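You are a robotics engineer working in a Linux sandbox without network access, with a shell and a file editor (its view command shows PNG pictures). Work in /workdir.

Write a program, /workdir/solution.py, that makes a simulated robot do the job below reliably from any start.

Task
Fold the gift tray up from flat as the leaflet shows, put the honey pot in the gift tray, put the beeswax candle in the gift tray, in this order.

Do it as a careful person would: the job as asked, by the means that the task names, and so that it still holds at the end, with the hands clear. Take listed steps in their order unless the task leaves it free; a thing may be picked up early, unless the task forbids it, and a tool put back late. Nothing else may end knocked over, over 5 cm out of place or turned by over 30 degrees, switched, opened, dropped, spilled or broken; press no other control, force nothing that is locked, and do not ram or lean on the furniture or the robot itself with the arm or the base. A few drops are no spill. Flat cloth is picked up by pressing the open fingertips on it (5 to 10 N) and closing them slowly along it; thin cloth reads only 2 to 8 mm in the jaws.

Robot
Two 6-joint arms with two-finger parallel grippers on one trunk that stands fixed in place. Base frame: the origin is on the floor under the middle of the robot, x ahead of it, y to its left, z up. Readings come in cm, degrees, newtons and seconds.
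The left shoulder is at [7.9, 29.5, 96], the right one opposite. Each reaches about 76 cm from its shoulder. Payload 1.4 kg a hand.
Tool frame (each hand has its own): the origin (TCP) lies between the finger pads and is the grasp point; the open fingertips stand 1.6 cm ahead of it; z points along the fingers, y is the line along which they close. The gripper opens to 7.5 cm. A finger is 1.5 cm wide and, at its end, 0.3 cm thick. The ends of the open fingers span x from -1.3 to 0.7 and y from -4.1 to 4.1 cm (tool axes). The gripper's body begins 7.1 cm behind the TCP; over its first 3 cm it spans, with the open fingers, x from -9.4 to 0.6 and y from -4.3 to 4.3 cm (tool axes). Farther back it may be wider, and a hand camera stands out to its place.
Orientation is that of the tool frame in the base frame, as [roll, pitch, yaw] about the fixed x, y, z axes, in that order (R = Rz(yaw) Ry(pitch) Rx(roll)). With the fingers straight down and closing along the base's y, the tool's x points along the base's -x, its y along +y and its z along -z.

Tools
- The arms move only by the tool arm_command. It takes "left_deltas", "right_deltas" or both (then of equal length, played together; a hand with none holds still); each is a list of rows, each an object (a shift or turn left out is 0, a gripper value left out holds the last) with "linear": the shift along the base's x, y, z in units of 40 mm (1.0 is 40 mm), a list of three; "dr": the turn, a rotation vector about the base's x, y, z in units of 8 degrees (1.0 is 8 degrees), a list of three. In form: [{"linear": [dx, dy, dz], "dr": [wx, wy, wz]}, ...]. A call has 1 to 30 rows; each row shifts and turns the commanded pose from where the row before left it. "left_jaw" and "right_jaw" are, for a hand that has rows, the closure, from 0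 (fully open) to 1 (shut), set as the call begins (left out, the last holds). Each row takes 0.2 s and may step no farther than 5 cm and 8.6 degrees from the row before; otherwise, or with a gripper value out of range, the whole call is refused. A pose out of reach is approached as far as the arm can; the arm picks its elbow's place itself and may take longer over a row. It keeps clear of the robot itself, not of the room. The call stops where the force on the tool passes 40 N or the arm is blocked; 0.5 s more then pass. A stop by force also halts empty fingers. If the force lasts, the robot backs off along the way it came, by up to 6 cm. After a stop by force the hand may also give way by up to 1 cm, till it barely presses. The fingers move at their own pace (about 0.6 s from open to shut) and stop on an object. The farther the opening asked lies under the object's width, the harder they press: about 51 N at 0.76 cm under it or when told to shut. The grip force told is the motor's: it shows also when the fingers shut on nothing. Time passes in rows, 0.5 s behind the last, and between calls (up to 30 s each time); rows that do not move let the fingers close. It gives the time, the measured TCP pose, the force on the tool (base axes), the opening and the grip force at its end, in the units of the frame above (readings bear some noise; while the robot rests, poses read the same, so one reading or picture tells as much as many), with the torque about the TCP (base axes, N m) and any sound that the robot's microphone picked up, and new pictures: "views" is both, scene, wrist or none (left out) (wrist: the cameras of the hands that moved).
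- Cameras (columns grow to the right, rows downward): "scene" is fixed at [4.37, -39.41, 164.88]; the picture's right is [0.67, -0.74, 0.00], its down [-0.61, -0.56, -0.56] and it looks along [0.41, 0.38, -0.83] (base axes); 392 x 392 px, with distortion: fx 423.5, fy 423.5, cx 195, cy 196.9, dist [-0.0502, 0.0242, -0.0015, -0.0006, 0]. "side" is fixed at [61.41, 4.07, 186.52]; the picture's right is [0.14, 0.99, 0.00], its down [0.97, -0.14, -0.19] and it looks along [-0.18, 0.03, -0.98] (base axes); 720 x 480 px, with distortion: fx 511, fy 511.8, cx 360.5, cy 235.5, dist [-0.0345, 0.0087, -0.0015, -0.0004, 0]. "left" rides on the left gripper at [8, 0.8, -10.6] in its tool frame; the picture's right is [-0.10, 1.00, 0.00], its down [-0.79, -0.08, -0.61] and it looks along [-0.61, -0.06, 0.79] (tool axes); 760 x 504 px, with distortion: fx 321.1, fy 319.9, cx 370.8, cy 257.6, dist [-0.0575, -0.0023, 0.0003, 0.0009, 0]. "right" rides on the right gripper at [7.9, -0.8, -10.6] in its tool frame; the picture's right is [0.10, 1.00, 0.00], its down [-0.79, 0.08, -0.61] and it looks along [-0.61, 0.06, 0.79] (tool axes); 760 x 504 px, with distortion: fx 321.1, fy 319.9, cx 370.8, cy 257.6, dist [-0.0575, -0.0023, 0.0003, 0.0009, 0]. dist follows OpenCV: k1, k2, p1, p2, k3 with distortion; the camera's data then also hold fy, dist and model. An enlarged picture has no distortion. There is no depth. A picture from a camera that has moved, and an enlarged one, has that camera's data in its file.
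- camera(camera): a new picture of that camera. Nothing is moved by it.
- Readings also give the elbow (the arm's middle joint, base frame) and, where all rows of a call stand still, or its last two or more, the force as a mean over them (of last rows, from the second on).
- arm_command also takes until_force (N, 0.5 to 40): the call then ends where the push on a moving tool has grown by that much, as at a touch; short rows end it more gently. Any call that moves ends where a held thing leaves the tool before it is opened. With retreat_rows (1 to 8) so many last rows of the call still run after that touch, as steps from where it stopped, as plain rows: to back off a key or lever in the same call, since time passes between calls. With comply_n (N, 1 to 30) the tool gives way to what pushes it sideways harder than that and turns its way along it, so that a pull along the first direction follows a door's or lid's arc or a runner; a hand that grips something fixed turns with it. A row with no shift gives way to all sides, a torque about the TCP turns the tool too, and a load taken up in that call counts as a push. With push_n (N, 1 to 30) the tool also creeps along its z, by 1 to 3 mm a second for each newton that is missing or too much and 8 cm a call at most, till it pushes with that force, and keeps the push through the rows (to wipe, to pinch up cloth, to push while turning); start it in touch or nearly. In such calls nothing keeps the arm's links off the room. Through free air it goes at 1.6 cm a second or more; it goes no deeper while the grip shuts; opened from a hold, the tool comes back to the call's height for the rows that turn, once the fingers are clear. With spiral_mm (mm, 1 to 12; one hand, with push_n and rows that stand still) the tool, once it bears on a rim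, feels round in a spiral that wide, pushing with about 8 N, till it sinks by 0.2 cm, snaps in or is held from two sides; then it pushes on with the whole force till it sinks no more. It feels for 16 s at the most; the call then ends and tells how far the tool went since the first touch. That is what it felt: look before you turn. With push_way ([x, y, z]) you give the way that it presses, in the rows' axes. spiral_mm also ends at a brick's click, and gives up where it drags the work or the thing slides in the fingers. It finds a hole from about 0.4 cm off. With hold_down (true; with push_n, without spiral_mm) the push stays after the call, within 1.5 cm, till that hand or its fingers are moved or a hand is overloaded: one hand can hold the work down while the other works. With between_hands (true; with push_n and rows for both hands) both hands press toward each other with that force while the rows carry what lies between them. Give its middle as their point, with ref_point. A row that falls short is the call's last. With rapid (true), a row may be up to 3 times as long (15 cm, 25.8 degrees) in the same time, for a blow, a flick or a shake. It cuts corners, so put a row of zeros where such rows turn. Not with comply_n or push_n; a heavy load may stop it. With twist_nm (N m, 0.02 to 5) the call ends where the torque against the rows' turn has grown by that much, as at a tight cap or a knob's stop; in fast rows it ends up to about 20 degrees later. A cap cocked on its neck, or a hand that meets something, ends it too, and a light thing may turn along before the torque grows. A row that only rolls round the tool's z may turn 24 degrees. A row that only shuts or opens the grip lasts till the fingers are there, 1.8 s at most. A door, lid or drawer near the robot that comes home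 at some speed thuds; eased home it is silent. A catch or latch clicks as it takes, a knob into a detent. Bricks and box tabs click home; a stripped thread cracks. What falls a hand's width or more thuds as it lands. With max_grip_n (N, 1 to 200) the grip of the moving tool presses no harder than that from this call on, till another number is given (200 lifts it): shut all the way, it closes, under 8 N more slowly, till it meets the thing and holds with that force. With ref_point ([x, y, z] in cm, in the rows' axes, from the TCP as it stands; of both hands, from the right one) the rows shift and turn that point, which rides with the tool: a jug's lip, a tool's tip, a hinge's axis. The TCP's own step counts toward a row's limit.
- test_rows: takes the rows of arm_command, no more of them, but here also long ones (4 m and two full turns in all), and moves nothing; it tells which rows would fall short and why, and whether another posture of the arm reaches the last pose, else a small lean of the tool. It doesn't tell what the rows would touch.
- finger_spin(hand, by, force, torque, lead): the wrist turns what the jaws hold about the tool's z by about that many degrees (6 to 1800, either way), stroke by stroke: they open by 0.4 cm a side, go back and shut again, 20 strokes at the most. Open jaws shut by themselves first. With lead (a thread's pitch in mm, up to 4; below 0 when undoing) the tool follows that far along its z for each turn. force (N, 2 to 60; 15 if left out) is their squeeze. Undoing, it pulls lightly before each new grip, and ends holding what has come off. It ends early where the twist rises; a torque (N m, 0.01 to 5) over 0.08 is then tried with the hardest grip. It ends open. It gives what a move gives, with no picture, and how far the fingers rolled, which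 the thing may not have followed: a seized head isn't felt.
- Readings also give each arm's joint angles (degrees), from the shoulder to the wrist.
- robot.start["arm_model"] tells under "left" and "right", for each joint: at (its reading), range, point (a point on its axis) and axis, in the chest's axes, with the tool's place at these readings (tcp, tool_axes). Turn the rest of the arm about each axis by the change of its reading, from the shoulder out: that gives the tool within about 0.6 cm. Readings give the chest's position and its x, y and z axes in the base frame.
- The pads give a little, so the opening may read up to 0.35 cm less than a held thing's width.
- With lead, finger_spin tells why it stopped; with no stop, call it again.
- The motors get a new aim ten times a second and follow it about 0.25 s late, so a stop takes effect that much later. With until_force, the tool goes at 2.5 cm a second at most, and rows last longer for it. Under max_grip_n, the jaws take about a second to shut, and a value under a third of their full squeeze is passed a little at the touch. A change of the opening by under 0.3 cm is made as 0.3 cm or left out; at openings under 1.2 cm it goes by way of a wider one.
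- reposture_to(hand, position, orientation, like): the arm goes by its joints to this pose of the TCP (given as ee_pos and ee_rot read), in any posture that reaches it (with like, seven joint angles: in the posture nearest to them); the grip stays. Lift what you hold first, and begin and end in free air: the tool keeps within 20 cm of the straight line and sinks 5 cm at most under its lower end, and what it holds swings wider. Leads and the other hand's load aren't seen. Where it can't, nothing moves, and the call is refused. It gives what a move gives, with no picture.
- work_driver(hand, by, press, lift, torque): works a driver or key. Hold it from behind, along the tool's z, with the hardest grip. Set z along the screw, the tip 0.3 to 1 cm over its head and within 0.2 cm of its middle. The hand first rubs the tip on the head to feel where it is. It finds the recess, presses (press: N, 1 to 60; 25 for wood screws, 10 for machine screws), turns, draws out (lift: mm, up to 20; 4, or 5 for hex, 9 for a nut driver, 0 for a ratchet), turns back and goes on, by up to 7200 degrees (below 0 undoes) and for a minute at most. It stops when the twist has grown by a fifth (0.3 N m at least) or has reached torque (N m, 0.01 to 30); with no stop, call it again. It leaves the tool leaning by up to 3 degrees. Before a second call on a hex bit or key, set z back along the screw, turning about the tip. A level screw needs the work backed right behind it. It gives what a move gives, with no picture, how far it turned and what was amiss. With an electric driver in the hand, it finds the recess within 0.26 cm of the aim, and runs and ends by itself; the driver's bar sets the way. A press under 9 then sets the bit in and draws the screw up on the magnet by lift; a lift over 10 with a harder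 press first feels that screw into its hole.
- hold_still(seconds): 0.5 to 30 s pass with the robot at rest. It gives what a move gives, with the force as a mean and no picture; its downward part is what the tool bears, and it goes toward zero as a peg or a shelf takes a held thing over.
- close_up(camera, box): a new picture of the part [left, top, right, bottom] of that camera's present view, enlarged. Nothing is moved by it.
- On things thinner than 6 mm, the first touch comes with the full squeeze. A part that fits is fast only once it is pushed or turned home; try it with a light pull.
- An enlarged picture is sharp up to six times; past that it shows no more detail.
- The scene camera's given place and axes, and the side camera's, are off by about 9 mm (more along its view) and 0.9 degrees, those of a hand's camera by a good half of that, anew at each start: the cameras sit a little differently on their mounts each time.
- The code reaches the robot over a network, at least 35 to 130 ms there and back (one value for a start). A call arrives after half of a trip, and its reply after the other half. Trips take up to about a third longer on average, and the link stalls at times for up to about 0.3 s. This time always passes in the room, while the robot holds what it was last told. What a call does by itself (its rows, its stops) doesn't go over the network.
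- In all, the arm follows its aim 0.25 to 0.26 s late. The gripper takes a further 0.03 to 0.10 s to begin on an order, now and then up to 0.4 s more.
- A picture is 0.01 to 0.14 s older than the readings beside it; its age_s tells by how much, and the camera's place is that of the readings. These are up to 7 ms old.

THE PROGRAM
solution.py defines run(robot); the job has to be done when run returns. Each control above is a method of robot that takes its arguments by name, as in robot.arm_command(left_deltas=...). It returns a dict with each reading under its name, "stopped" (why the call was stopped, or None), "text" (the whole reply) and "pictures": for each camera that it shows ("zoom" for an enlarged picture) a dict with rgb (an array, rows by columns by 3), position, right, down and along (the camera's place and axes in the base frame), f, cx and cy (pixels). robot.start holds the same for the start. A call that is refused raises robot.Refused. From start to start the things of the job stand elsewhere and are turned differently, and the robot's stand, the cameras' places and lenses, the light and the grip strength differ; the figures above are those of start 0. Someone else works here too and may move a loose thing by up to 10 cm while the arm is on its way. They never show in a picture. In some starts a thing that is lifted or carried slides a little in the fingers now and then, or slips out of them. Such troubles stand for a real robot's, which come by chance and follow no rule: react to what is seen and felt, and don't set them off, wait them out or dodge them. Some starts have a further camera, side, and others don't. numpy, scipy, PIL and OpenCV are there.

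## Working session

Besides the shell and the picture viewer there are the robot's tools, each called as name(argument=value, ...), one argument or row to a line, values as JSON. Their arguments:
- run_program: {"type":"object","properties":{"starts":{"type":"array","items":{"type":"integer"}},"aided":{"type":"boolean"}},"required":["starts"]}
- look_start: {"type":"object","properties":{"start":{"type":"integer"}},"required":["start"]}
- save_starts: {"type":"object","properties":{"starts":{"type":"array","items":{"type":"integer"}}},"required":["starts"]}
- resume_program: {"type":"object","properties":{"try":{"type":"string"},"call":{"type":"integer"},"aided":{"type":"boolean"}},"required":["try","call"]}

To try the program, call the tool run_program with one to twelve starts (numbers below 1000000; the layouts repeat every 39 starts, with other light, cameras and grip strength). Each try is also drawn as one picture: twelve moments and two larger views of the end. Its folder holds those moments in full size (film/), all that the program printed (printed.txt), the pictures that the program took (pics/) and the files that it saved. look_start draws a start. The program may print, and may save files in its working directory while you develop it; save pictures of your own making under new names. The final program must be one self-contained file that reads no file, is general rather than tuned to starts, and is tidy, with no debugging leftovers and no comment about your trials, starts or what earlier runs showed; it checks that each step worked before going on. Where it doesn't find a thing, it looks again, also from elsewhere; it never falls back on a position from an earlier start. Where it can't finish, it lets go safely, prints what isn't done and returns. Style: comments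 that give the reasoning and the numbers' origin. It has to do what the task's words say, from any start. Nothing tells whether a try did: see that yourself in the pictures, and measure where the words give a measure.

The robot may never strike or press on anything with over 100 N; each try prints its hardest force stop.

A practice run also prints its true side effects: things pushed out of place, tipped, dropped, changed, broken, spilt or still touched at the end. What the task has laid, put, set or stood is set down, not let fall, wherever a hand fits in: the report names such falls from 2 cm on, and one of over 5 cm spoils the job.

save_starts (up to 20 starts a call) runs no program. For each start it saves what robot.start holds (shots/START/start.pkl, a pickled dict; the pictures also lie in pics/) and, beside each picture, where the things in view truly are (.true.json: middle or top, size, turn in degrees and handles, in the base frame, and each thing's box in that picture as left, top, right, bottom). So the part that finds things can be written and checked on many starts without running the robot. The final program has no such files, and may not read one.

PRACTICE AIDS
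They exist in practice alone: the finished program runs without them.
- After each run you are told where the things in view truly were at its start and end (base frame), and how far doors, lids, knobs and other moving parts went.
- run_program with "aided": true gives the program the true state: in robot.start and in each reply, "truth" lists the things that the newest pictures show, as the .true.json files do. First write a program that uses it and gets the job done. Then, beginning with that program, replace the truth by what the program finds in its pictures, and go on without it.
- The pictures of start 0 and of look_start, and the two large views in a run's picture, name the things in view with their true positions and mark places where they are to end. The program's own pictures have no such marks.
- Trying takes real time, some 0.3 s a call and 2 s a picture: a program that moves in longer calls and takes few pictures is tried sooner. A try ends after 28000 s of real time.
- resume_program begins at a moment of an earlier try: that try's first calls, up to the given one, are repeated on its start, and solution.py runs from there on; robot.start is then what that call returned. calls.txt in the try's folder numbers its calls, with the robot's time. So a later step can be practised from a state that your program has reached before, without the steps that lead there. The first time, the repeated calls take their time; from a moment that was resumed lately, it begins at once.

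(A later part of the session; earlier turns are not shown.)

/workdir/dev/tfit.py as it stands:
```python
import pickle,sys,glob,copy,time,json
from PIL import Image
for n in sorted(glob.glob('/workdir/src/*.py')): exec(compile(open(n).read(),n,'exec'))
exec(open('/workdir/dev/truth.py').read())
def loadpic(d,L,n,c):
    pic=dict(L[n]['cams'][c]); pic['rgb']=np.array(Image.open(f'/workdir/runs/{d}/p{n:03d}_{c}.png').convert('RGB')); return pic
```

```bash
cd /workdir && sed -n 1,300p src/f_job.py
```

```text
# ---------------------------------------------------------------- folding

# A crease keeps this part of a bend that is held for some seconds, less about 3 degrees.
KEPT, SETTING_TIME = 0.615, 4.0
# The ears fit under the rolled ends only if the long walls stand by themselves at 84 degrees or more.
WALL_ANGLE, EAR_ANGLE = 88.0, 88.0
# From 134 degrees on the roots of a wall's ears bear on the floor; this force takes it on to about 147.
CREASING_FORCE = 15.0
FIRST_BEND, DROOP, ROCK = 115.0, 10.0, 65.0
SCOOP_GAP, EAR_GAP, STRADDLE = 5.5, 5.0, 3.0
SLIDING_FORCE, PIN_FORCE = 5.0, 11.0
# The card's friction on the table, and the moment (N cm) of the blank's weight about the table's edge.
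FRICTION, TIPPING_MOMENT = 0.55, 3.6
# Distances and directions from which the hands watch the tray; the later ones serve when it is not seen.
POSTS = (25, 90), (36, 90), (30, 60), (30, 115)
# The inner fingertip's way in rolling an end: u, z, the hand's tilt, the opening.
ROLL = [(20.0, 11.0, 22, 0.0), (19.5, 4.8, 22, 0.0), (17.0, 5.3, 22, 0.0), (15.0, 6.8, 22, 0.0), (13.0, 7.5, 22, 0.0),
        (10.5, 7.5, 22, 5.0), (9.0, 7.5, 22, 5.0), (6.6, 7.2, 22, 5.0), (4.7, 6.0, 22, 5.0),
        (4.7, 4.4, 12, 4.5), (5.2, 3.0, 4, 3.9), (5.6, 1.8, 0, 3.5), (6.1, 0.9, 0, 3.0), (6.8, 0.8, 0, 2.2)]


def springs_back_to(bend):
    return KEPT * bend - 3


def overbend_for(angle):
    return (angle + 3) / KEPT


def leanings(tilts=(14, 28), ways=range(0, 360, 45), cameras=range(90, 271, 45)):
    """(tilt, tool axes) for a finger that only has to press."""
    return [(tilt, pointing(camera, tilt, way)) for camera in cameras
            for tilt, way in [(0, 0), *itertools.product(tilts, ways)]]


def dragging(poses):
    """The poses after the first, each with the force that presses the card down and overcomes its friction."""
    return [pose.pressing(SLIDING_FORCE * (FRICTION * way / (length(way) + 0.05) - UP))
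            for pose, way in zip(poses[1:], np.diff([pose.point for pose in poses], axis=0))]


class Folder(Mover):
    """The leaflet's steps. Each one looks before it touches the tray, and looks again at what it has done."""

    def __init__(self, robot):
        super().__init__(robot)
        self.presses = dict.fromkeys(SIGNS, 0)
        self.clicked = set()
        self.outcomes = [{}]

    def survey(self):
        """Calibrates the arms on the flat blank, and finds it, the table's edge, the pot and the candle."""
        start = self.robot.start["pictures"]
        shots = [(arm, view, arm.joints_in(view)) for arm in self.arms for view in [View(start[arm.name])]]
        for arm in self.arms:
            self.synchronise(arm)
        # From the outside across the table, then back at its front edge, then forward at the things.
        stations = [((38, 27, 97), 110, 5, 0), ((30, 18, 93), 165, 15, 180), ((30, 27, 99), 180, 8, 0),
                    ((34, 36, 95), 200, 4, 180), ((33, 16, 96), 215, 4, 180)]
        for number, ((x, y, z), camera, tilt, way) in enumerate(stations):
            x, y = [x, y] + min(self.variety - 1, 1) * self.dice.uniform(0, 6, 2)
            self.travel({arm: Pose([x, y * arm.side, z], pointing(camera * arm.side, tilt, way)) for arm in self.arms},
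                        gaps=dict.fromkeys(self.arms, OPEN))
            shots += [(arm, *self.picture(arm)) for arm in self.arms]
            if number == 2:
                for arm in self.arms:
                    self.tracker.seat_camera(arm, [view for owner, view, _ in shots if owner is arm])
            if number >= 2 and self.make_out(shots):
                return
        raise Failed("the blank, the table's edge, the pot or the candle was not found")

    def make_out(self, shots):
        """Tries to find everything in the survey's pictures, taking the newest ones first."""
        self.tray.state[[0, 1, 5]] = 42, 0, 0
        self.tray.state[:] = search([view for _, view, _ in shots[-2:]], self.tray, 26, 2.0, 90, 5.0).state
        self.tracker.doubt(10, 30)
        sights = []
        for arm, view, joints in shots[::-1]:
            if self.tracker.fit(arm, view, joints, 6, 10):
                sights.append((arm, view, joints))
        for arm, view, joints in sights:
            arm.place_camera(view, arm.true_pose(joints), arm.error)
        if not all(sum(owner is arm for owner, _, _ in sights) >= 2 for arm in self.arms):
            return False
        views = [view for _, view, _ in sights]
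        self.edge = find_table_edge(views, 0)
        if self.edge is None:
            return False
        for name in SHAPES:
            self.things[name] = find_thing(name, views, self.tray, (self.edge + 4, -55), (self.edge + 40, 62))
        self.things = {name: foot for name, foot in self.things.items() if foot is not None}
        return len(self.things) == len(SHAPES)

    def watching(self, arm, distance=25, way=90):
        """A pose beside the tray from which this hand's camera sees it in the clear half of its picture."""
        axes = pointing(180 + 15 * arm.side, 35, -way * arm.side)
        point = self.tray.middle - axes @ [-1, 0, distance]
        return self.above(arm, Pose([max(point[0], 30), *point[1:]], axes), CRUISE)

    def begin_alone(self, options, what, gap):
        """Brings a hand to the first pose of the best (score, arm, poses, ...), while the other watches from afar."""
        idle = {arm: self.watching(arm, 36) for arm in self.arms}
        paths, *chosen = self.choose([(score, {arm: poses, self.other(arm): [idle[self.other(arm)]] * len(poses)},
                                       arm, poses, *more) for score, arm, poses, *more in options], what)
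        self.travel({arm: poses[0] for arm, poses in paths.items()}, gaps={chosen[0]: gap})
        return chosen

    def expect(self, hinges, *outcomes):
        """Notes the angles that a step may leave these creases at, the intended ones first."""
        angles = [*outcomes, [self.tray[hinge] for hinge in hinges]]
        self.outcomes = [dict(zip(hinges, np.atleast_1d(outcome))) for outcome in angles]

    def review(self, *post):
        """Sets both hands to watch, and finds what has become of the tray and where the things now stand."""
        self.travel({arm: self.watching(arm, *post) for arm in self.arms})
        for arm in self.arms:
            if length(arm.pose.point - arm.aim.point) > 1.2 or length(turn_vector(arm.pose.axes @ arm.aim.axes.T)) > 2.2:
                self.synchronise(arm)
        self.tray.lay()
        self.tracker.doubt(0.8, 4, folds=dict.fromkeys(HINGES, 2.5))
        for e in self.clicked:
            # A locked end holds its ears and the long walls square, and hides the edges that would show it.
            for hinge in [("wall", s) for s in SIGNS] + [("ear", e, s) for s in SIGNS]:
                self.tray[hinge] = 89
                self.tracker.reset(36 + HINGES.index(hinge), 0.5)
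        views = self.look(*self.arms, guesses=self.outcomes)
        self.outcomes = [{}]
        self.notice(views)
        edge = find_table_edge(views, 0)
        if edge is not None and abs(edge - self.edge) < 1.5:
            self.edge = edge

    def has_moved(self, *arms):
        """Looks at the tray once more, and tells whether it is no longer where the hands were sent for it."""
        before = self.tray.copy()
        self.look(*arms)
        return length(self.tray.middle - before.middle) > 1.5 or abs(wrap(self.tray.yaw - before.yaw)) > 6

    # ---- sliding the flat blank

    def slide(self, stages):
        """Slides the flat blank through these states with a fingertip of each hand pressed on it."""
        tray = self.tray
        choices = {arm: [] for arm in self.arms}
        for arm, (u, v) in itertools.product(self.arms, itertools.product((-11.5, -6, 0, 6, 11.5), (-8.5, 0, 8.5))):
            points = np.array([stage.at(u, v, CARD) for stage in stages])
            if points[:, 0].min() > self.edge + 3 and (points[2] - stages[2].middle)[1] * arm.side > 4:
                # A finger that digs in as it is held back jams, and one that lifts loses the card.
                way = (points[-1] - points[0]) / (length(points[-1] - points[0]) + 1)
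                postures = [(self.ease(arm, poses[::2]) - abs(arm.digs_in(poses[2], way)) - tilt / 150, poses)
                            for tilt, axes in leanings() for poses in [[touching(point, axes) for point in points]]]
                choices[arm] += sorted(postures, key=lambda posture: -posture[0])[:4]
        # Fingers far apart and on opposite sides of the middle steer best.
        options = [(min(a, b, apart(left[::2], 0, right[::2], 0) - 5) + length(left[0].point - right[0].point) / 30
                    - length(left[0].point + right[0].point - 2 * tray.middle) / 20,
                    {arm: [poses[0].moved(4 * UP), poses[0], *dragging(poses)]
                     for arm, poses in zip(self.arms, (left, right))})
                   for (a, left), (b, right) in itertools.product(*choices.values())]
        paths, = self.choose(options, "slide the blank")
        self.travel({arm: poses[0] for arm, poses in paths.items()}, gaps=dict.fromkeys(self.arms, 0.0))
        if self.has_moved(*self.arms):
            return
        self.press({arm: poses[1] for arm, poses in paths.items()}, SLIDING_FORCE)
        # The soft arms trail and the fingers creep, so what is still missing is seen and made up.
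        goal, spots = stages[-1], {arm: tray.local(arm.pose.point) for arm in self.arms}
        for _ in range(5):
            spin, shift = wrap(goal.yaw - tray.yaw), goal.middle - tray.middle
            creep = max(length(tray.local(arm.pose.point) - spot) for arm, spot in spots.items())
            if abs(spin) < 4 and length(shift) < 0.9 or creep > 3:
                break
            drags = {arm: dragging([Pose(arm.aim.turned(part * spin * UP, tray.middle).point + part * shift * [1, 1, 0],
                                         arm.aim.axes) for part in np.linspace(0, 1, 6)]) for arm in self.arms}
            if (min(self.room(arm, poses) for arm, poses in drags.items()) < 0.3 or self.objection(drags)
                    or max(length(arm.aim.point - arm.pose.point) for arm in self.arms) > 3.5):
                break
            self.move(drags, pace=1.5, rest=2)
            tray.move(0.85 * spin * UP, tray.middle, 0.85 * shift).lay()
            self.tracker.doubt(2, 10)
            self.look(*self.arms, span=4, loaded=True)
        self.move({arm: [arm.pose.moved(UP), arm.pose.moved([0, 2 * arm.side, 6])] for arm in self.arms}, pace=2.5, rest=1)

    def way_to_edge(self):
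        """The next stages toward lying lengthwise to the robot, with one end flap out over the table's edge."""
        askew = wrap(self.tray.yaw, 180)
        # The robot's column, at x = 8.2, stops the blank's end, which is up to 21 cm from its middle.
        x = max(self.edge + (9 if abs(askew) < 40 else 13), 31)
        plans = [self.tray.stages([x, lane], np.clip(-askew, -50, 50)) for lane in np.arange(-14, 15, 2)]
        # Both hands work best in the middle, but the blank must pass the pot and the candle.
        return max(plans, key=lambda plan: 10 * min(self.berth(*plan[1:]), 3) - abs(plan[-1].middle[1]))

    # ---- the creases

    def swing(self, arm, hinge, hold, angle):
        """Turns a gripped panel about its crease; the table holds the floor against it."""
        angles = np.linspace(self.tray.lay()[hinge], angle, int(abs(angle - self.tray[hinge]) / 12) + 2)
        self.go(arm, *[self.tray.folded(hinge, a).place(hinge, hold) for a in angles], pace=0.9, rest=1)
        self.tray[hinge] = angle

    def crease(self, arm, hinge, hold, bend):
        """Overbends a gripped panel, follows it back to where it stands by itself, and lets go."""
        self.swing(arm, hinge, hold, bend)
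        self.wait(SETTING_TIME)
        self.swing(arm, hinge, hold, springs_back_to(bend))
        self.let_go(arm)

    def pinch(self, arm):
        self.grip(arm, 0)
        # The card reads 0.2 cm in the jaws.
        if arm.gap < 0.08:
            raise Failed("the fingers missed the card")

    def let_go(self, arm):
        self.grip(arm, STRADDLE)
        self.go(arm, arm.aim.back(4.5), pace=1.5)

    def wall_holds(self, s, places=(-3, 0, 3), leans=(-30, -15, 0, 15, 30)):
        return [on_panel(u, s * (WALL_HINGE + 2.3), lean - 90 * s, flip)
                for u in places for lean in leans for flip in SIGNS]

    def scoops(self, hand, s, places):
        """The three best ways (score, poses) for a hand to slip a finger under a flat wall and swing it up."""
        tray, wall, ways = self.tray, ("wall", s), []
        for hold in self.wall_holds(s, places):
            swing = [tray.folded(wall, a).place(wall, hold) for a in (35, 80, FIRST_BEND, springs_back_to(FIRST_BEND))]
            # The lower fingertip goes 2.4 cm in under the wall, clear of the table, where it would jam.
            entry = touching(tray.at(hold.point[0], s * (WALL_EDGE - 2.4), 0.6), swing[0].axes, SCOOP_GAP)
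            outside = entry.moved(4.5 * s * tray.axes[:, 1])
            poses = [outside.moved(3 * UP), outside, entry]
            ways.append((min(self.ease(hand, poses, SCOOP_GAP), self.ease(hand, swing)),
                         poses + swing[1:] + [swing[-1].back(4.5)]))
        return sorted(ways, key=lambda way: -way[0])[:3]

    def standing_by(self, helper, poses):
        """A helping hand's poses, and then its way out to where it watches the other hand swing a wall."""
        return poses + [poses[0], self.above(helper, poses[0], CRUISE)] + [self.watching(helper, 36)] * 2

    def scoop(self, hand, wall, entry, pivot, axis, tip):
        """Has the blank tipped about an axis by tip(degrees) till a wall's edge is up, and goes in under it."""
        tray, flat = self.tray, self.tray.copy()
        spot = wall, flat.local(entry.point)[0], wall[1] * WALL_EDGE
        rate = np.radians(np.cross(axis, flat.face(*spot)[0] - pivot)[2])
        # The edge should be 2 cm up; the fingertip just gets under it at 1.4.
        for least in 2.0, 2.0, 1.8, 1.6, 1.4, 1.4:
            edge = tray.face(*spot)[0]
            if least < edge[2] - TABLE < 4.4:
                self.go(hand, entry.moved((edge - flat.face(*spot)[0]) * [1, 1, 0]), pace=0.8)
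                tray.state[:] = flat.state
                return
            more = np.clip((TABLE + 3.0 - edge[2]) / rate, -6, 12)
            tip(more)
            tray.move(more * axis, pivot)
            self.tracker.doubt(0.7, 2, 6, dict.fromkeys(HINGES, 3.0))
            self.look(self.other(hand), hand)
        raise Failed("the blank did not tip up")

    def stand_up(self, hand, wall):
        """Shuts the fingers on the wall that lies on the lower one, and folds it."""
        self.expect([wall], springs_back_to(FIRST_BEND) - 5, 45, 22)
        self.pinch(hand)
        self.tray[wall] = 30
        self.tracker.doubt(1.0, 3, 3, {wall: 5})
        self.look(self.other(hand), loaded=True)
        self.go(self.other(hand), self.watching(self.other(hand), 36), pace=3)
        self.crease(hand, wall, self.tray.hold_of(wall, hand.pose), FIRST_BEND)

    def seesaw_presses(self, presser, s):
        """(score, poses, lever) for pressing the end flap down beyond the table's edge, off its side s."""
        tray = self.tray
        for lever, v, tilt in itertools.product((2.6, 1.9, 1.3, 0.9, 0.6), (2.5, 4.5), (15, 21, 26, 30)):
            point = tray.at(0, -s * v, CARD)
            point += tray.axes[:, 0] * (self.edge - lever - point[0]) / tray.axes[0, 0]
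            touch = touching(point, pointing(180, tilt, 180))
            poses = [touch.moved([3.5, 0, 3]), touch, touch.moved(-0.25 * lever * UP).pressing(-TIPPING_MOMENT / lever * UP)]
            # The robot's guard lets a hand nearer the more it leans back, but from 21 degrees on
            # the gripper's wide root is in the way of the rising blank.
            tcp = forward(presser.side, presser.solve(touch.point, touch.axes)[0])[0]
            shy = max(18.4 - 0.08 * tilt - tcp[0], 0)
            yield min(self.ease(presser, poses), 1.2) + np.log(lever) / 2 - max(tilt - 21, 0) / 20 - shy + 1, poses, lever

    def first_wall(self):
        """Seesaws the blank on the table's edge to get under a long wall, and folds that."""
        far, options = np.sign(self.tray.axes[0, 0]), []
        for hand in self.arms:
            presser, s = self.other(hand), int(far * hand.side)
            for (a, scoop), (b, press, lever) in itertools.product(self.scoops(hand, s, (3 * far, 5.5 * far)),
                                                                   self.seesaw_presses(presser, s)):
                a = min(a, apart(scoop[1:3], SCOOP_GAP, press[1:], 0) - 3, 2)
                options.append((min(a + b, 3 * a), {hand: scoop, presser: self.standing_by(presser, press)},
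                                hand, ("wall", s), lever))
        paths, hand, wall, lever = self.choose(options, "seesaw the blank")
        presser = self.other(hand)
        self.travel({arm: poses[0] for arm, poses in paths.items()}, gaps={hand: SCOOP_GAP, presser: 0})
        if self.has_moved(*self.arms):
            return
        self.move({arm: poses[1:2] for arm, poses in paths.items()}, pace=0.5)

        def tip(more):
            force = np.clip(TIPPING_MOMENT / lever * more / 10 - presser.force[2], 0, 12)
```

```bash
cd /workdir && sed -n 301,600p src/f_job.py
```

```text
            self.go(presser, presser.aim.moved(-lever * sin(more) * UP).pressing(-force * UP), pace=0.3, rest=1)

        self.scoop(hand, wall, paths[hand][2], np.array([self.edge, 0, TABLE]), -LEFT, tip)
        self.go(presser, paths[presser][1].moved(0.7 * UP), paths[presser][0], pace=0.5)
        self.travel({presser: self.watching(presser)})
        self.stand_up(hand, wall)

    def take(self, arm, panel, hold):
        """Goes down over a standing panel from just above it and grips it. Returns the grip as it came out."""
        pose = self.tray.place(panel, hold)
        self.go(arm, pose.back(4.5), pose)
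        self.pinch(arm)
        return self.tray.hold_of(panel, arm.pose)

    def second_wall(self, s):
        """Tips the blank up by the standing wall to get under the other one, and folds that."""
        tray, standing, options = self.tray, ("wall", -s), []
        pivot, axis = tray.at(0, -s * WALL_HINGE), s * tray.axes[:, 0]
        for hand in self.arms:
            holder = self.other(hand)
            for (a, scoop), hold in itertools.product(self.scoops(hand, s, (-3, 0, 3)), self.wall_holds(-s)):
                pose = tray.place(standing, hold)
                poses = [pose.back(4.5), pose, pose.turned(24 * axis, pivot)]
                b = min(self.ease(holder, poses, STRADDLE), apart(scoop[:3], SCOOP_GAP, poses, STRADDLE) - 5)
                options.append((min(a, b) + (a + b) / 10, {hand: scoop, holder: self.standing_by(holder, poses)}, hand, hold))
        paths, hand, hold = self.choose(options, "tip the blank up")
        holder, before = self.other(hand), tray.copy()
        self.travel({arm: poses[0] for arm, poses in paths.items()}, gaps={hand: SCOOP_GAP, holder: STRADDLE})
        if self.has_moved(*self.arms):
            return
        outside, entry = tray.follow(before, paths[hand][1:3])
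        self.go(hand, outside)
        self.take(holder, standing, hold)
        upright = holder.aim

        def tip(more):
            self.go(holder, holder.aim.turned(more * axis, pivot), pace=0.6, rest=1)

        # The crease opens by some degrees before it bears the blank's weight.
        tip(DROOP)
        tray[standing] -= DROOP
        self.scoop(hand, ("wall", s), entry, pivot, axis, tip)
        self.go(holder, upright, pace=0.6)
        tray[standing] += DROOP
        self.let_go(holder)
        self.travel({holder: self.watching(holder)})
        self.stand_up(hand, ("wall", s))

    def comfort(self, tray):
        """How well a crosswise tray lies: the hands need 7 cm round it, and work best in the middle at x = 35."""
        return min(self.berth(tray), 7) / 3 - abs(tray.middle[1]) / 14 - abs(tray.middle[0] - 35) / 8

    def ways_across(self):
        """The stages of the best ways to lie crosswise, turning either way, so that each hand has one end."""
        places = list(itertools.product(np.maximum([32, 35, 38], self.edge + 7), range(-8, 15, 2)))
        return [max((self.tray.stages(place, spin) for place in places),
                    key=lambda plan: min(self.berth(*plan[1:]), 3) + self.comfort(plan[-1]))
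                for spin in wrap(np.array([90, -90]) - self.tray.yaw) if abs(spin) < 110]

    def lies_across(self):
        return (abs(wrap(self.tray.yaw - 90, 180)) < 15
                and all(self.comfort(stages[-1]) < self.comfort(self.tray) + 0.5 for stages in self.ways_across()))

    def turn_across(self):
        """Drags the tray round by a wall; where the wrist can't do all of the turn, half of it is done."""
        tray, options = self.tray, []
        for stages, count, s, upright in itertools.product(self.ways_across(), (5, 3), SIGNS, (0, 1)):
            wall, berth = ("wall", s), min(self.berth(*stages[1:]), 3)
            held = [stage.folded(wall, max(tray[wall], 85 * upright)) for stage in stages[:count]]
            for arm, hold in itertools.product(self.arms, self.wall_holds(s, (0,))):
                poses = [stage.place(wall, hold) for stage in [tray, *held[::2], stages[count - 1]]]
                poses = [poses[0].back(4.5)] + poses + [poses[-1].back(4.5)]
                room = min(self.ease(arm, poses, STRADDLE), berth, 1.5)
                if room > 0.2:
                    score = min(room, 0.8) * count + (room + berth + self.comfort(stages[-1])) / 4
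                    options.append((score, arm, poses, wall, hold, held))
        arm, _, wall, hold, held = self.begin_alone(options, "turn the tray", STRADDLE)
        if self.has_moved(*self.arms):
            return
        hold = self.take(arm, wall, hold)
        self.go(arm, *[stage.place(wall, hold).moved(0.7 * UP) for stage in [tray, *held[1:]]])
        tray.state[:6] = held[-1].state[:6]
        self.go(arm, tray.place(wall, hold), pace=0.5)
        self.let_go(arm)

    def pin(self, works, spots, swept, what, gap):
        """Chooses among (score, arm, poses, ...) for one hand, and pins the floor at one of the spots with the other.

        The pinning hand keeps clear of the tray as it is and as it will be (swept). Returns the
        working hand, which is then at its first pose, its poses and the rest; None if the tray has moved.
        """
        tray, options, walls = self.tray, [], self.tray.rim("floor")
        for worker in self.arms:
            holder = self.other(worker)
            best = sorted((work for work in works if work[1] is worker and work[0] > 0), key=lambda work: -work[0])[:6]
            for spot, (tilt, axes) in itertools.product(spots, leanings()) if best else ():
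                touch = touching(tray.at(*spot, CARD), axes)
                pin = [touch.moved(7.5 * UP), touch]
                b = min(self.ease(holder, pin, 0, tray), self.ease(holder, pin[1:], 0, swept),
                        2 * finger_room(touch, 0, walls) - 0.5) - tilt / 100
                for a, _, poses, *more in best if b > 0 else ():
                    c = apart(poses, gap, pin[1:], 0) - 5
                    options.append((min(a, b, c) + (a + b + min(c, 5)) / 10,
                                    {worker: poses, holder: pin + [touch.pressing(-PIN_FORCE * UP)] * (len(poses) - 2)},
                                    worker, *more))
        paths, worker, *more = self.choose(options, what)
        holder, before = self.other(worker), tray.copy()
        self.travel({arm: poses[0] for arm, poses in paths.items()}, gaps={worker: gap, holder: 0})
        if self.has_moved(*self.arms):
            return None
        touch, = tray.follow(before, paths[holder][1:2])
        self.press({holder: touch}, PIN_FORCE)
        self.tracker.doubt(0.3, 1.5)
        self.look(worker)
        return worker, tray.follow(before, paths[worker]), *more

    def unpin(self, holder):
        self.go(holder, holder.pose, holder.pose.moved(7.5 * UP), pace=2)

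    def set_wall(self, s):
        """Pushes a wall over the floor and presses its crease, so that it stands upright afterward."""
        tray, wall, works = self.tray, ("wall", s), []
        bend, inward = overbend_for(WALL_ANGLE), -s * tray.axes[:, 1]
        top = np.array([tray.face(wall, u, s * WALL_EDGE)[0] for u in np.arange(-6, 6, 0.3)])
        # The push is square to the overbent wall. A wall that has been pressed before and still leans needs more.
        push = (CREASING_FORCE + 1.5 * self.presses[s]) * (0.47 * inward - 0.88 * UP)
        for arm, u, (tilt, axes) in itertools.product(self.arms, (-3, 3), leanings((20, 35))):
            if axes[:, 2] @ inward > -0.01 and tray.at(u, 0)[1] * arm.side > tray.middle[1] * arm.side:
                faces = [tray.folded(wall, a).face(wall, u, s * (WALL_HINGE + 4.1)) for a in np.linspace(tray[wall], bend, 9)]
                arc = [touching(point, axes, 0, normal) for point, normal in faces]
                poses = [arc[0].moved(5 * UP - 2.5 * inward), arc[0].moved(-2.5 * inward)] + arc
                # A flank that overhangs the wall's top edge would jam on it.
                flank = min(finger_room(arc[0], 0, top) + 0.5, 0.3)
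                room = min(self.ease(arm, poses, 0, tray, wall), 2)
                works.append((min(room + axes[:, 2] @ inward, 3 * room, 1.5 + 4 * flank), arm, poses + [arc[-1].pressing(push)]))
        taken = self.pin(works, [(u, -2.5 * s) for u in (-5, 5)], tray.folded(wall, bend), "push a wall over", 0)
        if taken:
            arm, (*poses, _) = taken
            self.expect([wall, ("ear", 1, s), ("ear", -1, s)], (WALL_ANGLE, -13, -13), (94, -35, -35), (78, 0, 0))
            self.go(arm, *poses[:3], pace=0.8, rest=1)
            self.insist(arm, poses[3:], 5.5)
            self.presses[s] += 1
            self.go(arm, poses[-1].pressing(push))
            self.wait(SETTING_TIME)
            self.go(arm, poses[-1], *poses[-3::-2], poses[0])
            self.unpin(self.other(arm))

    def arm_at(self, e):
        """The arm on the side of this end of the crosswise tray."""
        return self.arm(e * self.tray.axes[1, 0])

    def fold_ear(self, e, s):
        """Grips an ear from above and swings it in across the end."""
        tray, arm, ear, works = self.tray, self.arm_at(e), ("ear", e, s), []
        # The whole swing is more than the wrist can roll, so one finger pushes the ear as far as 20 degrees.
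        angles = np.linspace(max(tray[ear], 20), overbend_for(EAR_ANGLE), 5)
        for lean, flip in itertools.product((-30, -15, 0, 15, 30), SIGNS):
            hold = on_panel(e * (EAR_HINGE + 3.7), s * (WALL_HINGE + 2.5), lean - 90 * s, flip)
            swing = [tray.folded(ear, a).place(ear, hold) for a in angles]
            astride = Pose(tray.place(ear, hold).point, swing[0].axes)
            poses = [astride.moved(4.5 * UP), astride] + swing
            works.append((min(self.ease(arm, poses[:2], EAR_GAP, tray), self.ease(arm, swing, 0.3, tray, ear)),
                          arm, poses, hold))
        places = (6, 11.5) if tray["outer", -e] < 10 else (6,)
        taken = self.pin(works, [(-e * u, v) for u in places for v in (-2, 2)], tray, "fold an ear", EAR_GAP)
        if taken:
            _, poses, hold = taken
            self.expect([ear], EAR_ANGLE, 65, 45, 22)
            self.go(arm, *poses[:3])
            self.pinch(arm)
            tray[ear] = angles[0]
            hold = tray.hold_of(ear, arm.pose)
            tray["wall", s] = WALL_ANGLE
            self.crease(arm, ear, hold, angles[-1])
            self.unpin(self.other(arm))

    def raise_end(self, e):
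        """Rocks the tray up over the crease of an end flap, which lies on the table; the flap then stands off it."""
        tray, flap, options = self.tray, ("outer", e), []
        pivot, axis = tray.at(e * OUTER_HINGE, 0), e * tray.axes[:, 1]
        for arm, s in itertools.product(self.arms, SIGNS):
            for hold in self.wall_holds(s, leans=(-35, -20, 20, 35)):
                pose = tray.place(("wall", s), hold)
                poses = [pose.back(4.5)] + [pose.turned(a * axis, pivot) for a in np.linspace(0, ROCK, 4)]
                room = min(self.ease(arm, poses[:2], STRADDLE, tray, ("wall", s)), self.ease(arm, poses))
                options.append((room * max(-poses[-1].axes[2, 2], 0.1), arm, poses, ("wall", s), hold))
        arm, _, wall, hold = self.begin_alone(options, "rock the tray", STRADDLE)
        if self.has_moved(*self.arms):
            return
        self.expect([flap], springs_back_to(ROCK) - 5, 20)
        self.take(arm, wall, hold)
        pivot, axis = tray.at(e * OUTER_HINGE, 0), e * tray.axes[:, 1]
        poses = [arm.aim.turned(a * axis, pivot) for a in np.linspace(0, ROCK, 7)]
        self.go(arm, *poses[1:], pace=0.9)
        self.wait(SETTING_TIME)
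        self.go(arm, *poses[-2::-1], pace=0.9)
        self.let_go(arm)

    def roll_end(self, e):
        """Sweeps an end flap up and over with one finger while the other backs it, and seats its tabs."""
        tray, arm, works = self.tray, self.arm_at(e), []
        inward = angle_of(*(-e * tray.axes[:2, 0]))
        for camera in (90, -90):
            poses = []
            for u, z, tilt, gap in ROLL:
                axes = pointing(inward + camera, tilt, inward)
                closing = axes[:, 1] * np.sign(axes[:, 1] @ unit(inward))
                poses.append(Pose(tray.at(e * u, 0, z) - gap / 2 * closing, axes))
            works.append((min(self.ease(arm, poses[:5]), self.ease(arm, poses[5:], 5.0)), arm, poses))
        taken = self.pin(works, [(-e * u, v) for u in (4, 6) for v in (-2.5, 0, 2.5)], tray, "roll an end", 0)
        if taken:
            self.heard = ""
            self.expect([("outer", e), ("top", e), ("inner", e)], (90, 90, 90), (52, 54, 58), (52, 54, 30), (52, 30, 5))
            for (*_, gap), pose in zip(ROLL[1:], taken[1][1:]):
                self.insist(arm, [pose], 4.0, gap=gap, pace=0.6)
            self.seat_tabs(arm, e)
            self.unpin(self.other(arm))
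            if "click" in self.heard:
                self.clicked.add(e)
                self.travel({self.other(arm): self.watching(self.other(arm))})
                self.level_top(arm, e)

    def seat_tabs(self, arm, e):
        """Pinches the rolled end shut and draws its inner wall down, which puts the tabs into their slots."""
        # The tabs scrape over the floor for their last 2 cm, and jam unless they are pushed from low down.
        for height in (0.9, 1.9, 1.4):
            pose = Pose(self.tray.at(e * EAR_HINGE, 0, height), arm.aim.axes)
            self.nudge(arm, pose, gap=0 if height < 1 else None)
            self.grip(arm, 0)
            # Lightly shut fingers slip on the outer wall and take the inner one down with them.
            self.grip(arm, 0, 6)
            self.nudge(arm, pose.moved(-0.5 * UP).pressing(-11 * UP), rest=2)
            self.nudge(arm, arm.pose)
            if "click" in self.heard:
                break
            self.grip(arm, 1.4)
        self.grip(arm, STRADDLE)
        self.go(arm, pose.moved(7 * UP), pace=1.5)

    def level_top(self, arm, e):
        """Presses the strip on top of a rolled end level, since its creases' friction leaves it 10 degrees short."""
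        # Turned by 40 degrees, the shut fingertips span the strip with half a cm to spare on either side.
        touches = [Pose(self.tray.at(e * (EAR_HINGE - 0.45), 0, END_HEIGHT), turn(spin * UP) @ arm.aim.axes)
                   for spin in (40, -40)]
        touch = max(touches, key=lambda pose: self.ease(arm, [pose]))
        self.go(arm, touch.moved(2.5 * UP), gap=0, pace=1.5)
        self.press({arm: touch}, 17)
        self.go(arm, arm.pose, touch.moved(3 * UP))

    def locked(self, e):
        return e in self.clicked and self.tray["outer", e] > 75

    def next_fold(self):
        """The leaflet's first step that is not done yet, as (method, arguments...); None when the tray stands."""
        tray = self.tray
        low, high = sorted(SIGNS, key=lambda s: tray["wall", s])
        open_ends = [e for e in SIGNS if not self.locked(e)]
        if tray["wall", high] < 40:
            stages = self.way_to_edge()
            there = (abs(stages[-1].middle - tray.middle)[:2] < [1.5, 4]).all() and abs(wrap(tray.yaw, 180)) < 7
            return (self.first_wall,) if there else (self.slide, stages)
        if tray["wall", low] < 40:
            return self.second_wall, low
        if open_ends and not self.lies_across():
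            return (self.turn_across,)
        if len(open_ends) == 2 and tray["wall", low] < 82:
            return self.set_wall, low
        todo = ([(self.fold_ear, e, s) for e in open_ends for s in SIGNS if not 78 < tray["ear", e, s] < 102]
                + [(self.raise_end, e) for e in open_ends if tray["outer", e] < 27]
                + [(self.roll_end, e) for e in open_ends])
        return todo[0] if todo else None
```

```bash
cd /workdir && cat src/g_fill.py; cat mk.py; cat dev/dry.py; cat dry.sh sum.sh
```

```text
# ---------------------------------------------------------------- filling the tray

# Each thing is gripped at this height: the pot at its middle, the domed candle where it is widest.
GRIP_HEIGHT = {"honey pot": 3.0, "beeswax candle": 1.4}
# The two stand this far from the middle of the tray, whose inside is 16 cm long.
SPOT = 3.6
# The pot's weight pulls the hand 1.5 cm under these heights.
LOW, OVER_THE_WALL, HOVER = 3.0, END_HEIGHT + 3.0, 9.5


def width_of(name):
    return 2 * SHAPES[name][..., 0].max()


class Job(Folder):
    def ways_in(self, name):
        """(score, arm, poses) to pick a thing up, carry it low to the tray, lift it over the wall and set it down."""
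        tray, foot, ways = self.tray, self.things[name], []
        arm = self.arm(foot[1] - tray.middle[1])
        spot = max((tray.at(u, 0, CARD) for u in (-SPOT, SPOT)),
                   key=lambda spot: sum(length(spot - self.things[other]) for other in self.placed) - length(spot - foot) / 10)
        outside = [point for point in np.linspace(foot, spot, 40) if (abs(tray.local(point)[:2]) > [14, 11]).any()]
        beside = [foot, *outside][-1]
        # The fingers lean only about their closing line, so that the pads lie flat on the thing's sides.
        for camera, tilt in itertools.product(range(0, 360, 20), (0, 12, 24, 36, 48)):
            grasp = Pose(foot + GRIP_HEIGHT[name] * UP, pointing(camera, tilt, camera + 180)).back(-0.7)
            pick = [grasp.back(HOVER), grasp]
            a = self.ease(arm, pick, OPEN, tray, name)
            for spin in range(-100, 101, 20) if a > 0 else ():
                carry = [grasp.turned(part * spin * UP, foot).moved(place - foot + lift * UP) for part, place, lift in (
                    (0.5, (foot + beside) / 2, LOW), (1, beside, LOW), (1, beside, OVER_THE_WALL),
                    (1, spot, OVER_THE_WALL - CARD), (1, spot, 0))]
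                b = self.ease(arm, carry, width_of(name) + 1.6, tray, name)
                ways.append((min(a, b) + (a + b) / 10 - tilt / 100 - abs(spin) / 500 if b > 0 else b, arm, pick + carry))
        return ways

    def seek(self, arm, name):
        """Looks for a thing that is not where it was, from several sides and ever farther round."""
        foot = self.things[name]
        for camera, shift in (180, 0), (180 - 60 * arm.side, 8), (180 + 60 * arm.side, -8):
            self.travel({arm: self.above(arm, Pose(foot + [-4, shift * arm.side, 0], pointing(camera)), CRUISE + 8)})
            if name in self.notice([self.picture(arm)[0]], 25):
                return
        raise Failed(f"the {name} was not seen")

    def put_in(self, name):
        """Stands the pot or the candle in the tray."""
        planned, shift = self.things[name], np.zeros(3)
        arm, (_, grasp, *carry) = self.begin_alone(self.ways_in(name), f"put the {name} in the tray", OPEN)
        # It may be moved while the hand is on its way, so the last look is from just above it.
        for distance in HOVER, 6.0:
            self.go(arm, grasp.moved(shift).back(distance), rest=1)
            if name not in self.notice([self.picture(arm)[0]]):
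                return self.seek(arm, name)
            shift = self.things[name] - planned
            if length(shift) > 2.5 or name in self.placed:
                return
        grasp = grasp.moved(shift)
        self.go(arm, grasp.back(6.0), grasp.back(1.5))
        self.go(arm, grasp, pace=0.4, rest=1)
        self.grip(arm, 0, 25)
        try:
            self.carry(arm, name, grasp, carry)
        except Failed:
            if self.holds(arm, name):
                self.go(arm, arm.pose, *self.route(arm, grasp.moved(2 * UP), grasp.point[2] + OVER_THE_WALL))
                self.set_down(arm, name, grasp)
            else:
                self.things[name] = np.array([*arm.pose.point[:2], TABLE])
            raise

    def holds(self, arm, name):
        return abs(arm.gap - width_of(name)) < 0.8

    def carry(self, arm, name, grasp, way):
        """Takes the gripped thing low over the table to the tray, then over its wall and down into it."""
        def go(*poses, **options):
            if not self.holds(arm, name):
                raise Failed(f"the {name} is not in the fingers")
            self.go(arm, *poses, **options)

        before = self.tray.copy()
        go(grasp.moved(LOW * UP), pace=0.6)
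        go(*way[:2], pace=1.5)
        self.look(self.other(arm))
        rise, over, down = self.tray.follow(before, way[2:])
        go(rise, over, rest=1)
        # The weight pulls the soft arm aside by up to a cm, which is made up before the narrow way down.
        down = down.moved((over.point - arm.pose.point) * [1, 1, 0])
        go(down.moved(2 * UP))
        go(down.moved(UP))
        self.set_down(arm, name, down)
        self.placed[name] = self.tray.local(self.things[name])

    def set_down(self, arm, name, pose):
        """Lowers the held thing till the surface bears it, which going 3 mm too far makes sure of, and lets go."""
        self.go(arm, pose.moved(-0.3 * UP), pace=0.3, rest=2)
        self.things[name] = np.array([*arm.pose.back(0.7).point[:2], TABLE])
        self.go(arm, Pose(arm.pose.point * [1, 1, 0] + arm.aim.point * UP, arm.aim.axes), gap=width_of(name) + 1.6, rest=3)
        self.go(arm, arm.aim.moved(OVER_THE_WALL * UP))

    def next_step(self):
        if len(self.things) < len(SHAPES):
            return (self.survey,)
        return self.next_fold() or next(((self.put_in, name) for name in SHAPES if name not in self.placed), None)

    def back_off(self):
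        """Opens what the fingers hold and takes both hands up and out of the work, as far as they will go."""
        for arm in self.arms:
            if 0.08 < arm.gap < OPEN - 0.3:
                with contextlib.suppress(Failed):
                    self.grip(arm, min(arm.gap + 2.0, OPEN))
        for arm in 2 * sorted(self.arms, key=lambda arm: -arm.pose.point[2]):
            # Straight back along the fingers is best; near the robot's body or the other hand it may be barred.
            for out in [arm.pose.back(3), *(arm.pose.moved([x, y * arm.side, 3]) for x, y in ((0, 0), (3, 0), (1, 3)))]:
                way = [self.above(arm, out, height) for height in (TABLE, TABLE + 9, CRUISE)]
                way.append(self.above(arm, way[-1].moved(max(26 - arm.side * out.point[1], 0) * arm.side * LEFT), CRUISE))
                with contextlib.suppress(Failed):
                    if length(arm.pose.point - way[-1].point) > 6 and not self.objection({arm: way}):
                        self.go(arm, *way, pace=1.5)
        for arm in self.arms:
            with contextlib.suppress(Failed):
                self.synchronise(arm)

    def attempt(self, action, *arguments):
        """Does one step and gets clear if it goes wrong. Tells whether all went well."""
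        try:
            action(*arguments)
        except Failed as failure:
            print(f"{action.__name__}: {failure}")
            self.back_off()
            return False
        return True

    def work(self):
        tries, failures = collections.Counter(), collections.Counter()
        while step := self.next_step():
            name = (step[0].__name__, *(part for part in step[1:] if isinstance(part, (int, str))))
            tries[name] += 1
            if tries[name] > (12 if step[0] == self.slide else 6):
                raise Failed(f"{name[0]} did not succeed")
            self.variety = 1 + 0.5 * failures[name]
            failures[name] += not self.attempt(*step)
            if self.edge is not None and not any(self.attempt(self.review, *post) for post in POSTS):
                raise Failed("the tray was lost from sight")


def run(robot):
    job = Job(robot)
    try:
        job.work()
        print("The tray is folded, with the honey pot and the beeswax candle in it.")
    except Failed as failure:
        left = [] if all(map(job.locked, SIGNS)) else ["folding the tray"]
        left += [f"putting the {name} in" for name in SHAPES if name not in job.placed]
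        print(f"Stopped because {failure}. Not done: {', '.join(left) or 'the last look at the result'}.")
import sys,glob,pickle,base64,zlib
# mk.py final | mk.py K1 [run K0]: builds solution.py
s=''.join(open(f).read() for f in sorted(glob.glob('src/*.py')))
if sys.argv[1]!='final':
    state,k0,n0='',0,0
    if len(sys.argv)>2:
        d=glob.glob(f'runs/{sys.argv[2]}*')[0]; k0=int(sys.argv[3]); b=open(f'{d}/state{k0}.pkl','rb').read(); n0=pickle.loads(b)[0]
        state=base64.b64encode(zlib.compress(b)).decode(); print('resume',d[5:],'call',n0)
    s+=open('dev/truth.py').read()+f'STATE={state!r}\nK0={k0}\nK1={sys.argv[1]}\nN0={n0}\n'+open('dev/hook.py').read()
import os
if os.environ.get("X"): s+=open("dev/"+os.environ["X"]+".py").read()
open('solution.py','w').write(s); compile(s,'solution.py','exec')
# dry run of the planning on all layouts: the tray does what the program expects
exec(open('/workdir/dev/tfit.py').read())
import traceback
LAY=np.load('/workdir/layouts.npy')
class Dry(Job):
    def __init__(s,k,verbose):
        class R: start=pickle.load(open(f'/workdir/shots/{k}/start.pkl','rb'))
        Job.__init__(s,R); s.k=k; s.log=[]; s.verbose=verbose; s.rows=0
        _,edge,dx,y,yaw,px,py,cx,cy,*_=LAY[k]; s.edge=edge
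        s.tray.state[[0,1,5]]=edge+dx,y,wrap(yaw,180)
        s.things={'honey pot':np.array([edge+px,py,74]),'beeswax candle':np.array([edge+cx,cy,74])}
        rng=np.random.default_rng(k+SEED)
        for a in s.arms: a.error[6:12]=rng.normal(size=6)*[1,1,1,1.5,1.5,2]*0.8
        s.travel({a:Pose([34,30*a.side,CRUISE+4],pointing(180)) for a in s.arms})
    def call(s,control,**kw):
        for a in s.arms:
            a.measured=a.planned.copy()
            if a.name+'_jaw' in kw: a.gap=max(0.2,7.5*(1-kw[a.name+'_jaw']))
        s.rows+=max([len(v) for k,v in kw.items() if 'deltas' in k]+[0])+2.5+5*kw.get('seconds',0)
        s.heard+='click'
        return {'stopped':None}
    def look(s,*a,guesses=({},),**k):
        s.looks=getattr(s,'looks',0)+len(a)
        for h,x in guesses[0].items(): s.tray[h]=x
        return []
    def picture(s,arm): return None,None
    def notice(s,*a,**k): return list(s.things)
    def holds(s,*a): return True
    def peek(s,arm): pass
    def objection(s,paths): return next((a.name+" hand" for a,p in paths.items() if s.spare(a,p)<0.5),"")
    def choose(s,options,what,*a,**k):
        options=list(options); t=time.time()
        r=Job.choose(s,options,what,*a,**k); best=max(o[0] for o in options)
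        s.log.append('%s %.1f'%(what.split()[0],best))
        if s.verbose: print('   ',what,len(options),'%.1f'%best,[x for x in r[1:] if isinstance(x,(tuple,int,float))],*[f'{arm.name[0]} {p[-1].point} cam{angle_of(*p[-1].axes[:2,0]):.0f} tilt{np.degrees(np.arccos(-p[-1].axes[2,2])):.0f} way{angle_of(*p[-1].axes[:2,2]):.0f}' for arm,p in r[0].items()])
        return r
SEED=0
def find_table_edge(*a): return None
if __name__=='__main__':
    k1=int(sys.argv[1]); ks=[int(x) for x in sys.argv[2:]] or range(39)
    for k in ks:
        t=time.time(); j=Dry(k,len(ks)<3)
        try:
            for _ in range(k1):
                step=j.next_step()
                if not step: break
                step[0](*step[1:]); j.review()
            r='ok'
        except Failed as e:
            r='FAILED '+str(e)
            if len(ks)<3: traceback.print_exc()
        print(k,'e%.0f'%j.edge,'(%.0f,%.0f)'%tuple(j.tray.middle[:2]),r,'|',', '.join(j.log),'| %.0fs cpu %.0fs'%(j.rows*0.2,time.time()-t),flush=True)
#!/bin/bash
cd /workdir; python3 dev/dry.py ${1:-30} $(seq 0 2 38) > /tmp/a & python3 dev/dry.py ${1:-30} $(seq 1 2 37) > /tmp/b; wait; cat /tmp/a /tmp/b | sort -n | sed -E 's/no posture was found to//; s/, (.)[a-z]* / \1/g' | cut -c1-200
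#!/bin/bash
# sum.sh run [start]: one line for each step
for d in /workdir/runs/$1_start${2:-*}; do echo "## ${d##*/}"; python3 - $d <<'P'
import sys,re
line=''
for l in open(sys.argv[1]+'/out.txt'):
    l=l.rstrip()
    if l.startswith('==='): p=l.split(); k=f'{p[2]}@{p[4]}'
    elif l.startswith('>>>'): line=k+' '+re.sub(r"[\[\]',]",'',l[4:])
    elif l.startswith('FAILED'): line+=' **'+l[7:130]+'**'
    elif '!!' in l: line+=' click' if 'click' in l else ' (left)' if 'left the tool' in l else ' ['+l.split('[',1)[1][1:60]+']'
    elif l.startswith('<<<'):
        e,t=l[4:].split('| T'); t=t.split('edge')[0]
        E=re.findall(r'[WEO][-\d/?]+',e); T=re.findall(r'[WEO][-\d/?]+',t)
        kind={'first_wall':'W','second_wall':'W','set_wall':'WE','fold_ear':'E','raise_end':'EO','roll_end':'WO','turn_across':'W'}.get(line.split()[1],'')
        pos=re.sub(r',-?0\.[01]\)',')',e.split(' W')[0].split(' E')[0].split(' O')[0]) if line.split()[1] in('slide','turn_across','survey','roll_end') else ''
        print(line,pos,*[x for x in E if x[0] in kind],*(['|']+[x for x in T if x[0] in kind] if kind else [])); line=''
    elif l.startswith('FINISHED'): print(l)
    elif re.match(r'[\w<>.]+(Error|Failed|Slipped)',l): print(line,l[:200]); line=''
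P
done
```

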